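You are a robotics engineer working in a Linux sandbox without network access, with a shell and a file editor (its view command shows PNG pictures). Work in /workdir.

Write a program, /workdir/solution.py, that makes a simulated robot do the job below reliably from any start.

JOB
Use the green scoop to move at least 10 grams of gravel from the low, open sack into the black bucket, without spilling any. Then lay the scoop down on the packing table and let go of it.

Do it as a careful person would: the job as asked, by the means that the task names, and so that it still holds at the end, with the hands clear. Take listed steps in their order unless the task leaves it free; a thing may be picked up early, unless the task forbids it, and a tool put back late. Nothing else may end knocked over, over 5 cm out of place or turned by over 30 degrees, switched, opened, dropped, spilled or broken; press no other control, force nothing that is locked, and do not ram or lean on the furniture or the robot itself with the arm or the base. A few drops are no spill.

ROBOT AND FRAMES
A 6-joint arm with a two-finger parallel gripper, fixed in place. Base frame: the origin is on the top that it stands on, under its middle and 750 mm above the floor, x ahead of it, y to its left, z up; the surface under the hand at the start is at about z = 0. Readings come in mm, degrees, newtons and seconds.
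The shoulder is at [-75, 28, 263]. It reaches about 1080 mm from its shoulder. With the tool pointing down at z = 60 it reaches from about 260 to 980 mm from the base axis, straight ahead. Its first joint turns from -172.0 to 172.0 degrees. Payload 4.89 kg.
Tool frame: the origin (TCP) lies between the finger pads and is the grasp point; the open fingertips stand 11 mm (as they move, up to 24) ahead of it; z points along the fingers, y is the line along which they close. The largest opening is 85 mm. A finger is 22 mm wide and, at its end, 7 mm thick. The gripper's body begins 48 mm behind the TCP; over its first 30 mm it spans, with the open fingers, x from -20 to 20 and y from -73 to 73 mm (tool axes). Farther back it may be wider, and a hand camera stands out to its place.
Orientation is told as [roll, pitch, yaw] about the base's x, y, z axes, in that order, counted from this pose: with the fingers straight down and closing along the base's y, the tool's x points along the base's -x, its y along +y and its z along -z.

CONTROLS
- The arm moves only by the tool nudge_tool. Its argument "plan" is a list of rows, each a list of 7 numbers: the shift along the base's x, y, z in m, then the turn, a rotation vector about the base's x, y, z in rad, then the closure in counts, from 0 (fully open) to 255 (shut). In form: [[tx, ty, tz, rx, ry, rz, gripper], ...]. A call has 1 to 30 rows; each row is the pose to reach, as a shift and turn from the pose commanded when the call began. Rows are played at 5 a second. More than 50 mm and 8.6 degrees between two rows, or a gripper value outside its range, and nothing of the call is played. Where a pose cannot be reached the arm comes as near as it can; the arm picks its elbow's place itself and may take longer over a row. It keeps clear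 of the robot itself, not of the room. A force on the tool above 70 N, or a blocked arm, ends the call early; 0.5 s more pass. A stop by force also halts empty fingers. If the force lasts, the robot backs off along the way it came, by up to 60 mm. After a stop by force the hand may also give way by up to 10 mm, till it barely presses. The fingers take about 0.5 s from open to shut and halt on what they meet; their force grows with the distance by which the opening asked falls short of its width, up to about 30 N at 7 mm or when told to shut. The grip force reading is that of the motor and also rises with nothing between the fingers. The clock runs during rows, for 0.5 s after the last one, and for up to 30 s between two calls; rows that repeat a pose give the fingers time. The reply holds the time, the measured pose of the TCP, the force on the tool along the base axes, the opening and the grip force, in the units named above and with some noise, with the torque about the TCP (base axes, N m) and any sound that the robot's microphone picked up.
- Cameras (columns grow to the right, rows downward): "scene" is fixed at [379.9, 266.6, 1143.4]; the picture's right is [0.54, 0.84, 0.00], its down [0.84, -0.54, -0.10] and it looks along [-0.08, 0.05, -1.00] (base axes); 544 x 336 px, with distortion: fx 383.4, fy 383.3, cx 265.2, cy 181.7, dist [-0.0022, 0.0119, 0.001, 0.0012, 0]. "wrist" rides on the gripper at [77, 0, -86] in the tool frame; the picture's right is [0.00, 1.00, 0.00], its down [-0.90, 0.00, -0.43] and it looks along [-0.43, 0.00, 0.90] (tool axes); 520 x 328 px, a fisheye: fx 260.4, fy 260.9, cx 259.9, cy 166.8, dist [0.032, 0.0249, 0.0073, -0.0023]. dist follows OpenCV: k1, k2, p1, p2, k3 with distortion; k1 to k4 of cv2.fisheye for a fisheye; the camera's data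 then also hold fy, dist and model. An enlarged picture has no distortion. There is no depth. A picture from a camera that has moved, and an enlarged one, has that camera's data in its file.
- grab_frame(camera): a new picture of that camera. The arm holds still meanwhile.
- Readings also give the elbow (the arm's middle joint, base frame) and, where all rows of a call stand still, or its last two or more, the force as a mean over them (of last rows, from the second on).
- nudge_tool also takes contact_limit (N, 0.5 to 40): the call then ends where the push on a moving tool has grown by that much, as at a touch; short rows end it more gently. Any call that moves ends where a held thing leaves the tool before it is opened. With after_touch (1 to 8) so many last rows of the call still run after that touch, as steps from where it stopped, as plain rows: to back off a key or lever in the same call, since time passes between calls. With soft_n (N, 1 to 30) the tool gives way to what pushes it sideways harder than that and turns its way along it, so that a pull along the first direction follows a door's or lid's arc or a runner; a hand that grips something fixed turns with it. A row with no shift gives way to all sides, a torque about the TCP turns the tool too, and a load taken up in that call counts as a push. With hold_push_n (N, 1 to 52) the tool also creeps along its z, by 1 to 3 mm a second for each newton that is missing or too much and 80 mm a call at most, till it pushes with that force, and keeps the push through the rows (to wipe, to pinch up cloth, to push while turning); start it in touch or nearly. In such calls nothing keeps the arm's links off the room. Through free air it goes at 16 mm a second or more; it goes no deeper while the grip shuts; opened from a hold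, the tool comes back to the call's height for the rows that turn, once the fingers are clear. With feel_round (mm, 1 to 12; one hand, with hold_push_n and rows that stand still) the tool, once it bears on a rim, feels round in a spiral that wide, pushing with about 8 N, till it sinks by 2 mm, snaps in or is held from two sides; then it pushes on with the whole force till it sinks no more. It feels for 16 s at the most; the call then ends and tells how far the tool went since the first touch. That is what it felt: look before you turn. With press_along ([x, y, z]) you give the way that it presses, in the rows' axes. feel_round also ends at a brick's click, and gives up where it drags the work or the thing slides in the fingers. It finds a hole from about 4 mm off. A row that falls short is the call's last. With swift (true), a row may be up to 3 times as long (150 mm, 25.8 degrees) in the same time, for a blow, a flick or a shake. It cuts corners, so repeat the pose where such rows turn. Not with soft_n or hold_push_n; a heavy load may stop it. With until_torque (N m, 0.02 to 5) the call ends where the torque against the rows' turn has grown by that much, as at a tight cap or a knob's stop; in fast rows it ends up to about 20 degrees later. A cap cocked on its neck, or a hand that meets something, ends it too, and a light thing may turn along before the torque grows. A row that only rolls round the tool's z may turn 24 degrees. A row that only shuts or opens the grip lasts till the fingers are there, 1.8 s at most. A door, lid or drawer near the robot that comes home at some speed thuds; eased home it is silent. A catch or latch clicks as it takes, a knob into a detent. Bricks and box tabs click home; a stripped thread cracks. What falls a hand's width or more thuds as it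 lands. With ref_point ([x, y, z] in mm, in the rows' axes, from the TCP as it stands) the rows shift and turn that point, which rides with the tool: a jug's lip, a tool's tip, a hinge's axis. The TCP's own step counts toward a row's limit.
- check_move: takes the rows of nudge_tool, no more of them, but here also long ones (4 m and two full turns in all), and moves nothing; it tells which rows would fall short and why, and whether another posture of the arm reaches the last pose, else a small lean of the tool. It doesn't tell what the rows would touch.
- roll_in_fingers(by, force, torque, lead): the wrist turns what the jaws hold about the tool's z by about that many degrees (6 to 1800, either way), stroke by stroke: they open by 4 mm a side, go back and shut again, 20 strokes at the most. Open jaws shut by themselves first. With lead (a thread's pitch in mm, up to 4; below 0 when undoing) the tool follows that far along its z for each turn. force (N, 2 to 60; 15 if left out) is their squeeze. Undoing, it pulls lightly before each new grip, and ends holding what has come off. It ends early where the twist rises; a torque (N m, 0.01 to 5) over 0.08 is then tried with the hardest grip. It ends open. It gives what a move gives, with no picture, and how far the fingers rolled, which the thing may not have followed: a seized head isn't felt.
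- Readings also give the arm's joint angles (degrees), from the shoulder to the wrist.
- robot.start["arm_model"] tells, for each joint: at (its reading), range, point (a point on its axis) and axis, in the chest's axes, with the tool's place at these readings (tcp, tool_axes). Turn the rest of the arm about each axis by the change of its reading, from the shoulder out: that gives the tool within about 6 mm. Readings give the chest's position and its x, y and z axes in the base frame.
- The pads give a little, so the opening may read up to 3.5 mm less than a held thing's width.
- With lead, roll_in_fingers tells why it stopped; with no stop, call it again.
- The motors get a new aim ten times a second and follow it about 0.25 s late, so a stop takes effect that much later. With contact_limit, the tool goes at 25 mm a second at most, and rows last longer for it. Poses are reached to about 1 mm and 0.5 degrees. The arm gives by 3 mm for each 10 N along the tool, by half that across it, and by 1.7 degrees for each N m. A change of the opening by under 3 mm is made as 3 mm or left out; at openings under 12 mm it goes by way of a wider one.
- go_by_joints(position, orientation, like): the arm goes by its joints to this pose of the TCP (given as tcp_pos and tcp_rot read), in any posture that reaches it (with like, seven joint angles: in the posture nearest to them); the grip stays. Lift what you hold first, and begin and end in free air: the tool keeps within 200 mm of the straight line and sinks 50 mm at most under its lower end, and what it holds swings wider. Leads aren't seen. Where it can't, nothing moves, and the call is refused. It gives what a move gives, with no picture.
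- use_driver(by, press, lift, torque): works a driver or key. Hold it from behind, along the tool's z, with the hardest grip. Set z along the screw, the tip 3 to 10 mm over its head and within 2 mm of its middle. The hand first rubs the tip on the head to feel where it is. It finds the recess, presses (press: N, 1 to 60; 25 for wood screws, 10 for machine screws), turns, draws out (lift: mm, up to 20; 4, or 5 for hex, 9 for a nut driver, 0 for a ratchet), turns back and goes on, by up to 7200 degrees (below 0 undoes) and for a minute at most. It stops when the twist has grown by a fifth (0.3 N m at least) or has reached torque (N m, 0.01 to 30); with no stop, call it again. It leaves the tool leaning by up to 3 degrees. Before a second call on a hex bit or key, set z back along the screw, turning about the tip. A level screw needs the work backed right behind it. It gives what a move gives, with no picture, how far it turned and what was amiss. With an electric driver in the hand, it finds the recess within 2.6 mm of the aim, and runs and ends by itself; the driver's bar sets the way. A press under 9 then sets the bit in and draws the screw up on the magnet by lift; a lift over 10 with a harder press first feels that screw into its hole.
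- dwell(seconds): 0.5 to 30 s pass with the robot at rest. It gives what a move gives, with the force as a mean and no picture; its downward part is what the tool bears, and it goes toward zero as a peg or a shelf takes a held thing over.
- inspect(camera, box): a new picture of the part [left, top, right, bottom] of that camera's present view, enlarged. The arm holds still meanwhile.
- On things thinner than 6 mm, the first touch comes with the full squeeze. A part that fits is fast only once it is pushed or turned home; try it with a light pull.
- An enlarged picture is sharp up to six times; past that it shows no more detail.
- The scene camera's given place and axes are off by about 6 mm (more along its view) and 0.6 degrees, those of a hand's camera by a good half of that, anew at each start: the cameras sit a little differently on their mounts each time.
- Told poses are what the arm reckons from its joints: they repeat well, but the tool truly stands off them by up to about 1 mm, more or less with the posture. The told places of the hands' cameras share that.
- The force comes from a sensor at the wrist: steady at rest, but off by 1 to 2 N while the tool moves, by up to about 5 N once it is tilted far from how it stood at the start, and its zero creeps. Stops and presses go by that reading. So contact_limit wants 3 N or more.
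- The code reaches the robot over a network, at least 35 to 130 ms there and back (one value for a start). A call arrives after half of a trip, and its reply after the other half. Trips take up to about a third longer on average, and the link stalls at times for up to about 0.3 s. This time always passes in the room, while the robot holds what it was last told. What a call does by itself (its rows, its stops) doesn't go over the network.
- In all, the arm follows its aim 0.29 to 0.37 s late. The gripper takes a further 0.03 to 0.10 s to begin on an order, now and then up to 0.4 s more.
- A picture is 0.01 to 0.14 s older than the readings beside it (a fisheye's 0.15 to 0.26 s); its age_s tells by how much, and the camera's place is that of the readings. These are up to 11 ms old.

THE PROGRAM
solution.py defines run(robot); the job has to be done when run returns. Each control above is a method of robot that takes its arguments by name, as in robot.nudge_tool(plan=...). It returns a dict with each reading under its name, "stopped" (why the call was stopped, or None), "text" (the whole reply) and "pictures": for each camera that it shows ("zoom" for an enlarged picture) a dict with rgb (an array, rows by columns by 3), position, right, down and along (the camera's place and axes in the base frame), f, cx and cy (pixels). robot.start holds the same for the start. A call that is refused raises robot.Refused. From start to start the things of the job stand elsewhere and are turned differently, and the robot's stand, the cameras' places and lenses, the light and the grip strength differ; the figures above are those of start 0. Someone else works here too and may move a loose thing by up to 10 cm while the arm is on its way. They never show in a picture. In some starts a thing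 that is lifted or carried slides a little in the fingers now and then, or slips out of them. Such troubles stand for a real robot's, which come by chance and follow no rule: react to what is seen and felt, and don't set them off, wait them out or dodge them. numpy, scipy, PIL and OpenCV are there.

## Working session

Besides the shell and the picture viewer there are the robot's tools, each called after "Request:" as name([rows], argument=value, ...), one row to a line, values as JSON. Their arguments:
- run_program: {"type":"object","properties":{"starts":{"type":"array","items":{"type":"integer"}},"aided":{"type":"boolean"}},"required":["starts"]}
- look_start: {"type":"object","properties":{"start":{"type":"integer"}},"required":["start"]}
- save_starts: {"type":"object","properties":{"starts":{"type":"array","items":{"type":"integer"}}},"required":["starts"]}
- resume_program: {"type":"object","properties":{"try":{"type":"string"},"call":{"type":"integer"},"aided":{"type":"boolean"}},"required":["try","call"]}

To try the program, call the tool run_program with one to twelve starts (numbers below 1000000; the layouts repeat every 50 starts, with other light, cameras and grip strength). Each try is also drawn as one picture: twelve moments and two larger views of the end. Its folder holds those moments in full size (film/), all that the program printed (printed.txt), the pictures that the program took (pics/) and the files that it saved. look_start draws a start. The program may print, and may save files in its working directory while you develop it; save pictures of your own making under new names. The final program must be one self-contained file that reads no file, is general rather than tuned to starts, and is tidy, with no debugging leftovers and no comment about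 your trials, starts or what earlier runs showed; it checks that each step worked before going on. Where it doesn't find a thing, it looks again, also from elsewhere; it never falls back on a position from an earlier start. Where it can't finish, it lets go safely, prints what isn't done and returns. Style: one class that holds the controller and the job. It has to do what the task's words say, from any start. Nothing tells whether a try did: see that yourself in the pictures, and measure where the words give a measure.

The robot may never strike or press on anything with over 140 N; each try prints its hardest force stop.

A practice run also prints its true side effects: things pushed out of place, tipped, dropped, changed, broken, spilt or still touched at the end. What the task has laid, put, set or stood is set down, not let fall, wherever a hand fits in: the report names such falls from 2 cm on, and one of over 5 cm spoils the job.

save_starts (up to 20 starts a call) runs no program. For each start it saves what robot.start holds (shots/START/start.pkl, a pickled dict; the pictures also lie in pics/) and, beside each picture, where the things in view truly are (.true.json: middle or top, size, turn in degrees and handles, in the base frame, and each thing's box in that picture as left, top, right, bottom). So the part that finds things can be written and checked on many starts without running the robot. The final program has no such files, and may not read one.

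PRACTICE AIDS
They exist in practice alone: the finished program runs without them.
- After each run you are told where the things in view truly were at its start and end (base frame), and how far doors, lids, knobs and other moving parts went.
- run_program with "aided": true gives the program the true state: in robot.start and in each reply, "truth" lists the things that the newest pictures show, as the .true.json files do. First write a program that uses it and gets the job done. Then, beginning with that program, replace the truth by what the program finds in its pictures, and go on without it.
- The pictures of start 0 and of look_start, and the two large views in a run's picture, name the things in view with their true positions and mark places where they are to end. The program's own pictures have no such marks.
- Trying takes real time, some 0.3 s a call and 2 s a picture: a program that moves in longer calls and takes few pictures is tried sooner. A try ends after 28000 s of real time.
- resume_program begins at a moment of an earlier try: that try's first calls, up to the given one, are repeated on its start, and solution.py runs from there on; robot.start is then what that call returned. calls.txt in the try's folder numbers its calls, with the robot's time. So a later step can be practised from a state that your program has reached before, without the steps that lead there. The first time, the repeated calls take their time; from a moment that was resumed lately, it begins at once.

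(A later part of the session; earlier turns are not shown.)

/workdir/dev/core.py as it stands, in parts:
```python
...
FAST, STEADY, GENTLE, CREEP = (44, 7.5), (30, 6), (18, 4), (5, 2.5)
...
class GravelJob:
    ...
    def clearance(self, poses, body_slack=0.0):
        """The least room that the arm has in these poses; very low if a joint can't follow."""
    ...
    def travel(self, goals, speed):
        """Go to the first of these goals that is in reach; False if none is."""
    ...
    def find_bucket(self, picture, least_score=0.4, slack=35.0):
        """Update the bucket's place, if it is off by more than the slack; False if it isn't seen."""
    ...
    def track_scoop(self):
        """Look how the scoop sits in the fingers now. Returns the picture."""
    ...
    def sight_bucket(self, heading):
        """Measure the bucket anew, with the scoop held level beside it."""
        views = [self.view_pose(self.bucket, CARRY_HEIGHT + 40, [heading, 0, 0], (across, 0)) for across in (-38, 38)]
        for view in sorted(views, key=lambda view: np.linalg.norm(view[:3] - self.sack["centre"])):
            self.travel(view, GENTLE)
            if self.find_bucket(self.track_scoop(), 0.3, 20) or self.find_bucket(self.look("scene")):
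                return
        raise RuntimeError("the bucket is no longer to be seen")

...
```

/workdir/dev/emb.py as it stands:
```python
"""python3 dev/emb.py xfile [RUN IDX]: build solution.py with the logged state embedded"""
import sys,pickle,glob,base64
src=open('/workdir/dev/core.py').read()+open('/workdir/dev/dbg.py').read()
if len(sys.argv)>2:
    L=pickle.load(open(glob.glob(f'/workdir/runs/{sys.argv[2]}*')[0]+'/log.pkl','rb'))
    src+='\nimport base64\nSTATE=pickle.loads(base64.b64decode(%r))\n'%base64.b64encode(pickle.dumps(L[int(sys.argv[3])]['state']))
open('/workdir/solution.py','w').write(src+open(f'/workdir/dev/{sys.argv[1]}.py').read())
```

View /workdir/dev/a.png

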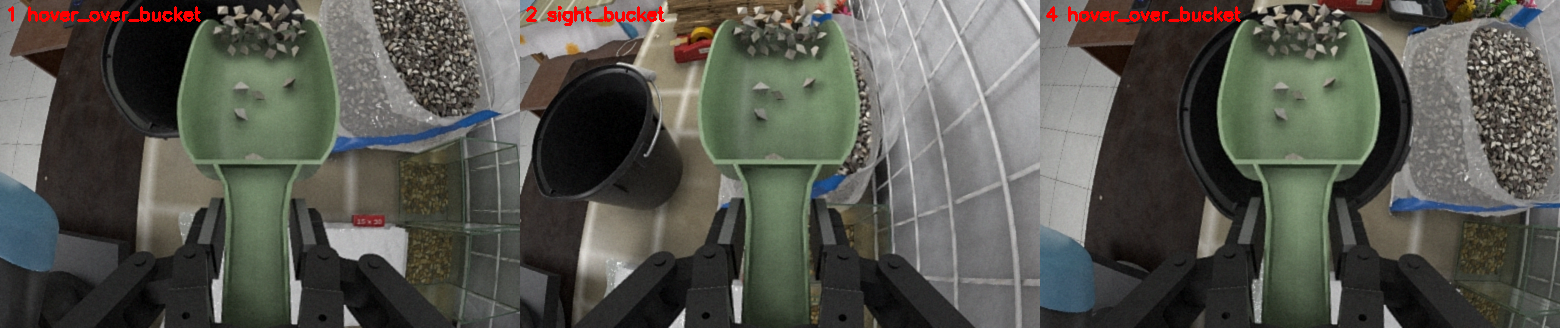

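```bash
cd /workdir; python3 - <<'E'
s=open('dev/core.py').read()
def rep(a,b,n=1):
    global s
    assert s.count(a)==n,(a,s.count(a))
    s=s.replace(a,b)
rep("(across, 0)) for across in (-38, 38)]","(across, 0)) for across in (-32, 32)]")
rep('''            self.travel(view, GENTLE)
            if self.find_bucket(self.track_scoop(), 0.3, 20)''','''            if self.clearance(view) > 0:
                self.travel(view, GENTLE)
            if self.find_bucket(self.track_scoop(), 0.25, 20)''')
open('dev/core.py','w').write(s)
E
python3 dev/emb.py full
```

```text
(no output)
```

Request:
run_program(starts=[1006,1017,1000,1037,1013,1021,1008], aided=true)

```text
start 1006: the program ran to its end; ended at 144 s after 99 calls; force stops 0; side effects: none; picture: runs/028_start1006/film.png
truly, at the start (base frame, mm): plastic scoop middle [119.0, 561.0, 21.0], turned -73.0 degrees; open gravel sack middle [566.0, 413.0, 68.0], turned -90.0 degrees; bucket middle [300.0, 260.0, 105.0], turned -90.0 degrees; packing table top top [294.0, -68.0, 0.0], turned -90.0 degrees; small glass tank middle [640.0, 63.0, 83.0], turned -91.0 degrees; polythene bag middle [410.0, 36.0, 35.0]; polythene bag middle [404.0, 36.0, 32.0]; polythene bag middle [406.0, 40.0, 28.0]; small glass tank middle [628.0, 178.0, 83.0], turned -90.0 degrees; polythene bag pack middle [407.0, 40.0, 20.0], turned -91.0 degrees; polythene bag pack middle [387.0, 53.0, 7.0], turned -91.0 degrees; bucket handle middle [194.0, 260.0, 184.0], turned to 93.0 degrees (shut 93.0, open -93.0); sewn gravel sack middle [586.0, -219.0, 195.0], turned -97.0 degrees
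truly, at the end (base frame, mm): plastic scoop middle [173.0, 500.0, 21.0], turned 0.0 degrees; open gravel sack middle [566.0, 413.0, 68.0], turned -90.0 degrees; bucket middle [300.0, 260.0, 105.0], turned -90.0 degrees; packing table top top [294.0, -68.0, 0.0], turned -90.0 degrees; right near flap middle [320.0, 736.0, 200.0], turned to 0.1 degrees (shut 90.0, open 0.0); right lower flap middle [366.0, 737.0, 197.0], turned to 0.0 degrees (shut 90.0, open 0.0); box near wall middle [319.0, 808.0, 200.0], turned to -0.0 degrees (shut 0.0, open 90.0); tape roll middle [337.0, 644.0, 46.0], turned to -0.0 degrees (shut 0.0, open 360.0); bucket handle middle [194.0, 260.0, 184.0], turned to 93.0 degrees (shut 93.0, open -93.0); tape dispenser middle [319.0, 641.0, 27.0], turned -79.0 degrees; right upper flap middle [482.0, 738.0, 200.0], turned to 0.4 degrees (shut 90.0, open 0.0); flat cardboard box middle [423.0, 805.0, 192.0], turned -91.0 degrees; flat cardboard box middle [420.0, 808.0, 186.0], turned -89.0 degrees; twisted tape scrap middle [165.0, 718.0, 3.0], turned -112.0 degrees; flat cardboard box middle [418.0, 808.0, 179.0], turned -90.0 degrees; left near flap middle [319.0, 880.0, 200.0], turned to 0.1 degrees (shut 90.0, open 0.0)
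truly, parts that move: bucket handle turns from 93 (shut) to -93 (open) degrees: 93 at the start, 93 to 93 on the way, 93 at the end; right upper flap turns from 90 (shut) to 0 (open) degrees: 0.4 at the start, 0.4 to 0.4 on the way, 0.4 at the end; right lower flap turns from 90 (shut) to 0 (open) degrees: 0 at the start, 0 to 0 on the way, 0 at the end; right near flap turns from 90 (shut) to 0 (open) degrees: 0.1 at the start, 0.1 to 0.1 on the way, 0.1 at the end; tape roll turns from 0 (shut) to 360 (open) degrees: -0 at the start, -0 to -0 on the way, -0 at the end; right far flap turns from 90 (shut) to 0 (open) degrees: 0 at the start, 0 to 0 on the way, 0 at the end; box near wall turns from 0 (shut) to 90 (open) degrees: -0 at the start, -0 to -0 on the way, -0 at the end; left near flap turns from 90 (shut) to 0 (open) degrees: 0.1 at the start, 0.1 to 0.1 on the way, 0.1 at the end
loads ['33.0'] digs 1 delivered 88.5

start 1017: the program ran to its end; ended at 140 s after 92 calls; force stops 0; side effects: none; picture: runs/028_start1017/film.png
truly, at the start (base frame, mm): plastic scoop middle [132.0, 567.0, 21.0], turned 104.0 degrees; open gravel sack middle [566.0, 464.0, 68.0], turned -90.0 degrees; bucket middle [300.0, 310.0, 105.0], turned -90.0 degrees; packing table top top [294.0, -17.0, 0.0], turned -90.0 degrees; bucket handle middle [194.0, 310.0, 184.0], turned to 93.0 degrees (shut 93.0, open -93.0); right near flap middle [320.0, 786.0, 200.0], turned to 0.1 degrees (shut 90.0, open 0.0); right lower flap middle [366.0, 787.0, 197.0], turned to 0.0 degrees (shut 90.0, open 0.0)
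truly, at the end (base frame, mm): plastic scoop middle [175.0, 526.0, 21.0], turned 2.0 degrees; open gravel sack middle [566.0, 464.0, 68.0], turned -90.0 degrees; bucket middle [300.0, 310.0, 105.0], turned -90.0 degrees; packing table top top [294.0, -17.0, 0.0], turned -90.0 degrees; right near flap middle [320.0, 786.0, 200.0], turned to 0.1 degrees (shut 90.0, open 0.0); right lower flap middle [366.0, 787.0, 197.0], turned to 0.0 degrees (shut 90.0, open 0.0); bucket handle middle [194.0, 310.0, 184.0], turned to 93.0 degrees (shut 93.0, open -93.0); box near wall middle [319.0, 858.0, 200.0], turned to -0.0 degrees (shut 0.0, open 90.0); tape roll middle [337.0, 694.0, 46.0], turned to -0.0 degrees (shut 0.0, open 360.0); tape dispenser middle [319.0, 691.0, 27.0], turned -79.0 degrees; twisted tape scrap middle [165.0, 768.0, 3.0], turned -112.0 degrees; right upper flap middle [482.0, 788.0, 200.0], turned to 0.4 degrees (shut 90.0, open 0.0); flat cardboard box middle [423.0, 855.0, 192.0], turned -91.0 degrees; flat cardboard box middle [420.0, 858.0, 186.0], turned -89.0 degrees; flat cardboard box middle [418.0, 858.0, 179.0], turned -90.0 degrees; flat cardboard box middle [415.0, 854.0, 167.0], turned -90.0 degrees
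truly, parts that move: bucket handle turns from 93 (shut) to -93 (open) degrees: 93 at the start, 93 to 93 on the way, 93 at the end; right near flap turns from 90 (shut) to 0 (open) degrees: 0.1 at the start, 0.1 to 0.1 on the way, 0.1 at the end; right lower flap turns from 90 (shut) to 0 (open) degrees: 0 at the start, 0 to 0 on the way, 0 at the end; right upper flap turns from 90 (shut) to 0 (open) degrees: 0.4 at the start, 0.4 to 0.4 on the way, 0.4 at the end; right far flap turns from 90 (shut) to 0 (open) degrees: 0 at the start, 0 to 0 on the way, 0 at the end; box near wall turns from 0 (shut) to 90 (open) degrees: -0 at the start, -0 to -0 on the way, -0 at the end; tape roll turns from 0 (shut) to 360 (open) degrees: -0 at the start, -0 to -0 on the way, -0 at the end; left near flap turns from 90 (shut) to 0 (open) degrees: 0.1 at the start, 0.1 to 0.1 on the way, 0.1 at the end
loads ['27.3'] digs 1 delivered 76.5

start 1000: the program ran to its end; ended at 139 s after 101 calls; force stops 0; side effects: none; picture: runs/028_start1000/film.png
truly, at the start (base frame, mm): plastic scoop middle [116.0, 569.0, 21.0], turned -4.0 degrees; open gravel sack middle [566.0, 463.0, 68.0], turned -90.0 degrees; bucket middle [206.0, 353.0, 105.0], turned -29.0 degrees; packing table top top [294.0, -18.0, 0.0], turned -90.0 degrees; bucket handle middle [156.0, 260.0, 184.0], turned to 93.0 degrees (shut 93.0, open -93.0)
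truly, at the end (base frame, mm): plastic scoop middle [74.0, 537.0, 21.0], turned 1.0 degrees; open gravel sack middle [566.0, 463.0, 68.0], turned -90.0 degrees; bucket middle [206.0, 353.0, 105.0], turned -29.0 degrees; packing table top top [294.0, -18.0, 0.0], turned -90.0 degrees; right near flap middle [320.0, 786.0, 200.0], turned to 0.1 degrees (shut 90.0, open 0.0); right lower flap middle [366.0, 787.0, 197.0], turned to 0.0 degrees (shut 90.0, open 0.0); bucket handle middle [156.0, 260.0, 184.0], turned to 93.0 degrees (shut 93.0, open -93.0); box near wall middle [319.0, 858.0, 200.0], turned to -0.0 degrees (shut 0.0, open 90.0); twisted tape scrap middle [165.0, 768.0, 3.0], turned -112.0 degrees; tape roll middle [337.0, 694.0, 46.0], turned to -0.0 degrees (shut 0.0, open 360.0); tape dispenser middle [319.0, 691.0, 27.0], turned -79.0 degrees; top flat box middle [365.0, 858.0, 197.0], turned -89.0 degrees; left near flap middle [319.0, 930.0, 200.0], turned to 0.1 degrees (shut 90.0, open 0.0)
truly, parts that move: bucket handle turns from 93 (shut) to -93 (open) degrees: 93 at the start, 93 to 93 on the way, 93 at the end; right near flap turns from 90 (shut) to 0 (open) degrees: 0.1 at the start, 0.1 to 0.1 on the way, 0.1 at the end; right upper flap turns from 90 (shut) to 0 (open) degrees: 0.4 at the start, 0.4 to 0.4 on the way, 0.4 at the end; right lower flap turns from 90 (shut) to 0 (open) degrees: 0 at the start, 0 to 0 on the way, 0 at the end; right far flap turns from 90 (shut) to 0 (open) degrees: 0 at the start, 0 to 0 on the way, 0 at the end; box near wall turns from 0 (shut) to 90 (open) degrees: -0 at the start, -0 to -0 on the way, -0 at the end; tape roll turns from 0 (shut) to 360 (open) degrees: -0 at the start, -0 to -0 on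 the way, -0 at the end; left near flap turns from 90 (shut) to 0 (open) degrees: 0.1 at the start, 0.1 to 0.1 on the way, 0.1 at the end
loads ['35.1'] digs 1 delivered 90.0

start 1037: the program ran to its end; ended at 136 s after 92 calls; force stops 0; side effects: none; picture: runs/028_start1037/film.png
truly, at the start (base frame, mm): plastic scoop middle [314.0, 224.0, 21.0], turned -111.0 degrees; open gravel sack middle [728.0, -73.0, 68.0], turned -135.0 degrees; bucket middle [441.0, 28.0, 105.0], turned 130.0 degrees; packing table top top [196.0, -220.0, 0.0], turned -135.0 degrees; bucket handle middle [521.0, 96.0, 184.0], turned to 93.0 degrees (shut 93.0, open -93.0)
truly, at the end (base frame, mm): plastic scoop middle [394.0, 292.0, 21.0], turned -43.0 degrees; open gravel sack middle [728.0, -73.0, 68.0], turned -135.0 degrees; bucket middle [441.0, 28.0, 105.0], turned 130.0 degrees; packing table top top [196.0, -220.0, 0.0], turned -135.0 degrees; bucket handle middle [521.0, 96.0, 184.0], turned to 93.0 degrees (shut 93.0, open -93.0); right near flap middle [782.0, 330.0, 200.0], turned to 0.1 degrees (shut 90.0, open 0.0); right lower flap middle [815.0, 297.0, 197.0], turned to 0.0 degrees (shut 90.0, open 0.0); twisted tape scrap middle [660.0, 426.0, 3.0], turned -157.0 degrees; tape roll middle [729.0, 253.0, 46.0], turned to -0.0 degrees (shut 0.0, open 360.0); box near wall middle [832.0, 381.0, 200.0], turned to -0.0 degrees (shut 0.0, open 90.0); tape dispenser middle [714.0, 263.0, 27.0], turned -124.0 degrees
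truly, parts that move: bucket handle turns from 93 (shut) to -93 (open) degrees: 93 at the start, 93 to 93 on the way, 93 at the end; right upper flap turns from 90 (shut) to 0 (open) degrees: 0.4 at the start, 0.4 to 0.4 on the way, 0.4 at the end; right far flap turns from 90 (shut) to 0 (open) degrees: 0 at the start, 0 to 0 on the way, 0 at the end; right lower flap turns from 90 (shut) to 0 (open) degrees: 0 at the start, 0 to 0 on the way, 0 at the end; right near flap turns from 90 (shut) to 0 (open) degrees: 0.1 at the start, 0.1 to 0.1 on the way, 0.1 at the end; tape roll turns from 0 (shut) to 360 (open) degrees: -0 at the start, -0 to -0 on the way, -0 at the end; box near wall turns from 0 (shut) to 90 (open) degrees: -0 at the start, -0 to -0 on the way, -0 at the end; tare key slides from 0 (shut) to 2 (open) mm: -0 at the start, -0 to -0 on the way, -0 at the end
loads ['81.9'] digs 1 delivered 115.5

start 1013: the program ran to its end; ended at 124 s after 84 calls; force stops 0; side effects: none; picture: runs/028_start1013/film.png
truly, at the start (base frame, mm): plastic scoop middle [100.0, 561.0, 21.0], turned -120.0 degrees; open gravel sack middle [566.0, 414.0, 68.0], turned -90.0 degrees; bucket middle [300.0, 260.0, 105.0], turned -90.0 degrees; packing table top top [294.0, -67.0, 0.0], turned -90.0 degrees; bucket handle middle [194.0, 260.0, 184.0], turned to 93.0 degrees (shut 93.0, open -93.0); small glass tank middle [628.0, 178.0, 83.0], turned -90.0 degrees; sack collar middle [659.0, 414.0, 166.0], its own corners [[567.0, 566.0, 131.0], [566.0, 264.0, 131.0], [694.0, 332.0, 226.0], [692.0, 514.0, 211.0]], 18% lying open; small glass tank middle [640.0, 63.0, 83.0], turned -90.0 degrees; polythene bag middle [410.0, 36.0,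 35.0]; polythene bag middle [404.0, 36.0, 32.0]; polythene bag middle [406.0, 40.0, 28.0]; polythene bag pack middle [407.0, 40.0, 20.0], turned -91.0 degrees; polythene bag pack middle [387.0, 53.0, 7.0], turned -91.0 degrees
truly, at the end (base frame, mm): plastic scoop middle [76.0, 498.0, 21.0], turned 1.0 degrees; open gravel sack middle [566.0, 414.0, 68.0], turned -90.0 degrees; bucket middle [300.0, 260.0, 105.0], turned -90.0 degrees; packing table top top [294.0, -67.0, 0.0], turned -90.0 degrees; right near flap middle [320.0, 736.0, 200.0], turned to 0.1 degrees (shut 90.0, open 0.0); bucket handle middle [194.0, 260.0, 184.0], turned to 93.0 degrees (shut 93.0, open -93.0); right lower flap middle [366.0, 737.0, 197.0], turned to 0.0 degrees (shut 90.0, open 0.0); box near wall middle [319.0, 808.0, 200.0], turned to -0.0 degrees (shut 0.0, open 90.0); twisted tape scrap middle [165.0, 718.0, 3.0], turned -112.0 degrees; tape roll middle [337.0, 644.0, 46.0], turned to -0.0 degrees (shut 0.0, open 360.0); tape dispenser middle [319.0, 641.0, 27.0], turned -79.0 degrees; top flat box middle [365.0, 808.0, 197.0], turned -89.0 degrees; left near flap middle [318.0, 880.0, 200.0], turned to 0.1 degrees (shut 90.0, open 0.0); flat cardboard box middle [423.0, 805.0, 192.0], turned -91.0 degrees; flat cardboard box middle [420.0, 808.0, 186.0], turned -89.0 degrees; flat cardboard box middle [418.0, 808.0, 179.0], turned -90.0 degrees
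truly, parts that move: bucket handle turns from 93 (shut) to -93 (open) degrees: 93 at the start, 93 to 93 on the way, 93 at the end; right upper flap turns from 90 (shut) to 0 (open) degrees: 0.4 at the start, 0.4 to 0.4 on the way, 0.4 at the end; right lower flap turns from 90 (shut) to 0 (open) degrees: 0 at the start, 0 to 0 on the way, 0 at the end; right near flap turns from 90 (shut) to 0 (open) degrees: 0.1 at the start, 0.1 to 0.1 on the way, 0.1 at the end; right far flap turns from 90 (shut) to 0 (open) degrees: 0 at the start, 0 to 0 on the way, 0 at the end; box near wall turns from 0 (shut) to 90 (open) degrees: -0 at the start, -0 to -0 on the way, -0 at the end; left near flap turns from 90 (shut) to 0 (open) degrees: 0.1 at the start, 0.1 to 0.1 on the way, 0.1 at the end; tape roll turns from 0 (shut) to 360 (open) degrees: -0 at the start, -0 to -0 on the way, -0 at the end
loads ['48.7'] digs 1 delivered 100.5

start 1021: the program ran to its end; ended at 124 s after 84 calls; force stops 0; side effects: none; picture: runs/028_start1021/film.png
truly, at the start (base frame, mm): plastic scoop middle [126.0, 593.0, 21.0], turned -125.0 degrees; open gravel sack middle [566.0, 463.0, 68.0], turned -90.0 degrees; bucket middle [300.0, 310.0, 105.0], turned -90.0 degrees; packing table top top [294.0, -18.0, 0.0], turned -90.0 degrees; bucket handle middle [194.0, 310.0, 184.0], turned to 93.0 degrees (shut 93.0, open -93.0); right near flap middle [320.0, 786.0, 200.0], turned to 0.1 degrees (shut 90.0, open 0.0)
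truly, at the end (base frame, mm): plastic scoop middle [131.0, 538.0, 21.0], turned 1.0 degrees; open gravel sack middle [566.0, 463.0, 68.0], turned -90.0 degrees; bucket middle [300.0, 310.0, 105.0], turned -90.0 degrees; packing table top top [294.0, -18.0, 0.0], turned -90.0 degrees; right near flap middle [320.0, 786.0, 200.0], turned to 0.1 degrees (shut 90.0, open 0.0); right lower flap middle [366.0, 787.0, 197.0], turned to 0.0 degrees (shut 90.0, open 0.0); bucket handle middle [194.0, 310.0, 184.0], turned to 93.0 degrees (shut 93.0, open -93.0); box near wall middle [319.0, 858.0, 200.0], turned to -0.0 degrees (shut 0.0, open 90.0); tape roll middle [337.0, 694.0, 46.0], turned to -0.0 degrees (shut 0.0, open 360.0); tape dispenser middle [319.0, 691.0, 27.0], turned -79.0 degrees; twisted tape scrap middle [165.0, 768.0, 3.0], turned -112.0 degrees; left near flap middle [319.0, 930.0, 200.0], turned to 0.1 degrees (shut 90.0, open 0.0); flat cardboard box middle [423.0, 855.0, 192.0], turned -91.0 degrees; flat cardboard box middle [420.0, 858.0, 186.0], turned -89.0 degrees; flat cardboard box middle [418.0, 858.0, 179.0], turned -90.0 degrees; flat cardboard box middle [415.0, 854.0, 167.0], turned -90.0 degrees
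truly, parts that move: bucket handle turns from 93 (shut) to -93 (open) degrees: 93 at the start, 93 to 93 on the way, 93 at the end; right near flap turns from 90 (shut) to 0 (open) degrees: 0.1 at the start, 0.1 to 0.1 on the way, 0.1 at the end; right upper flap turns from 90 (shut) to 0 (open) degrees: 0.4 at the start, 0.4 to 0.4 on the way, 0.4 at the end; right lower flap turns from 90 (shut) to 0 (open) degrees: 0 at the start, 0 to 0 on the way, 0 at the end; right far flap turns from 90 (shut) to 0 (open) degrees: 0 at the start, 0 to 0 on the way, 0 at the end; box near wall turns from 0 (shut) to 90 (open) degrees: -0 at the start, -0 to -0 on the way, -0 at the end; left near flap turns from 90 (shut) to 0 (open) degrees: 0.1 at the start, 0.1 to 0.1 on the way, 0.1 at the end; tape roll turns from 0 (shut) to 360 (open) degrees: -0 at the start, -0 to -0 on the way, -0 at the end
loads ['46.0'] digs 1 delivered 70.5

start 1008: the program ran to its end; ended at 129 s after 85 calls; force stops 0; side effects: none; picture: runs/028_start1008/film.png
truly, at the start (base frame, mm): plastic scoop middle [21.0, 438.0, 21.0], turned 12.0 degrees; open gravel sack middle [566.0, 463.0, 68.0], turned -90.0 degrees; bucket middle [300.0, 310.0, 105.0], turned -90.0 degrees; packing table top top [294.0, -18.0, 0.0], turned -90.0 degrees; bucket handle middle [194.0, 310.0, 184.0], turned to 93.0 degrees (shut 93.0, open -93.0); sack collar middle [659.0, 464.0, 166.0], its own corners [[567.0, 616.0, 131.0], [566.0, 314.0, 131.0], [694.0, 382.0, 226.0], [692.0, 563.0, 211.0]], 18% lying open; small glass tank middle [628.0, 228.0, 83.0], turned -90.0 degrees; polythene bag middle [410.0, 86.0, 35.0]; polythene bag middle [404.0, 86.0, 32.0]; polythene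 bag middle [406.0, 90.0, 28.0]
truly, at the end (base frame, mm): plastic scoop middle [83.0, 441.0, 21.0], turned 2.0 degrees; open gravel sack middle [566.0, 463.0, 68.0], turned -90.0 degrees; bucket middle [300.0, 310.0, 105.0], turned -90.0 degrees; packing table top top [294.0, -18.0, 0.0], turned -90.0 degrees; bucket handle middle [194.0, 310.0, 184.0], turned to 93.0 degrees (shut 93.0, open -93.0); right near flap middle [320.0, 786.0, 200.0], turned to 0.1 degrees (shut 90.0, open 0.0); right lower flap middle [366.0, 787.0, 197.0], turned to 0.0 degrees (shut 90.0, open 0.0); tape roll middle [337.0, 694.0, 46.0], turned to -0.0 degrees (shut 0.0, open 360.0); twisted tape scrap middle [165.0, 768.0, 3.0], turned -112.0 degrees; tape dispenser middle [319.0, 691.0, 27.0], turned -79.0 degrees; box near wall middle [319.0, 858.0, 200.0], turned to -0.0 degrees (shut 0.0, open 90.0)
truly, parts that move: bucket handle turns from 93 (shut) to -93 (open) degrees: 93 at the start, 93 to 93 on the way, 93 at the end; right near flap turns from 90 (shut) to 0 (open) degrees: 0.1 at the start, 0.1 to 0.1 on the way, 0.1 at the end; right upper flap turns from 90 (shut) to 0 (open) degrees: 0.4 at the start, 0.4 to 0.4 on the way, 0.4 at the end; right far flap turns from 90 (shut) to 0 (open) degrees: 0 at the start, 0 to 0 on the way, 0 at the end; right lower flap turns from 90 (shut) to 0 (open) degrees: 0 at the start, 0 to 0 on the way, 0 at the end; tape roll turns from 0 (shut) to 360 (open) degrees: -0 at the start, -0 to -0 on the way, -0 at the end; on/off key slides from 0 (shut) to 2 (open) mm: -0 at the start, -0 to -0 on the way, -0 at the end; tare key slides from 0 (shut) to 2 (open) mm: -0 at the start, -0 to -0 on the way, -0 at the end
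loads ['29.6'] digs 1 delivered 64.5
```

```bash
cd /workdir; wc -l dev/core.py; awk 'length>120' dev/core.py | wc -l; ls runs | tail -20; cat dev/emb.py
```

```text
1198 dev/core.py
0
024_start1003
024_start1005
024_start1006
024_start1007
024_start1009
024_start1010
024_start1011
024_start1012
024_start1014
024_start1017
025_start1017
026_start18
027_start1007
028_start1000
028_start1006
028_start1008
028_start1013
028_start1017
028_start1021
028_start1037
"""python3 dev/emb.py xfile [RUN IDX]: build solution.py with the logged state embedded"""
import sys,pickle,glob,base64
src=open('/workdir/dev/core.py').read()+open('/workdir/dev/dbg.py').read()
if len(sys.argv)>2:
    L=pickle.load(open(glob.glob(f'/workdir/runs/{sys.argv[2]}*')[0]+'/log.pkl','rb'))
    src+='\nimport base64\nSTATE=pickle.loads(base64.b64decode(%r))\n'%base64.b64encode(pickle.dumps(L[int(sys.argv[3])]['state']))
open('/workdir/solution.py','w').write(src+open(f'/workdir/dev/{sys.argv[1]}.py').read())
```

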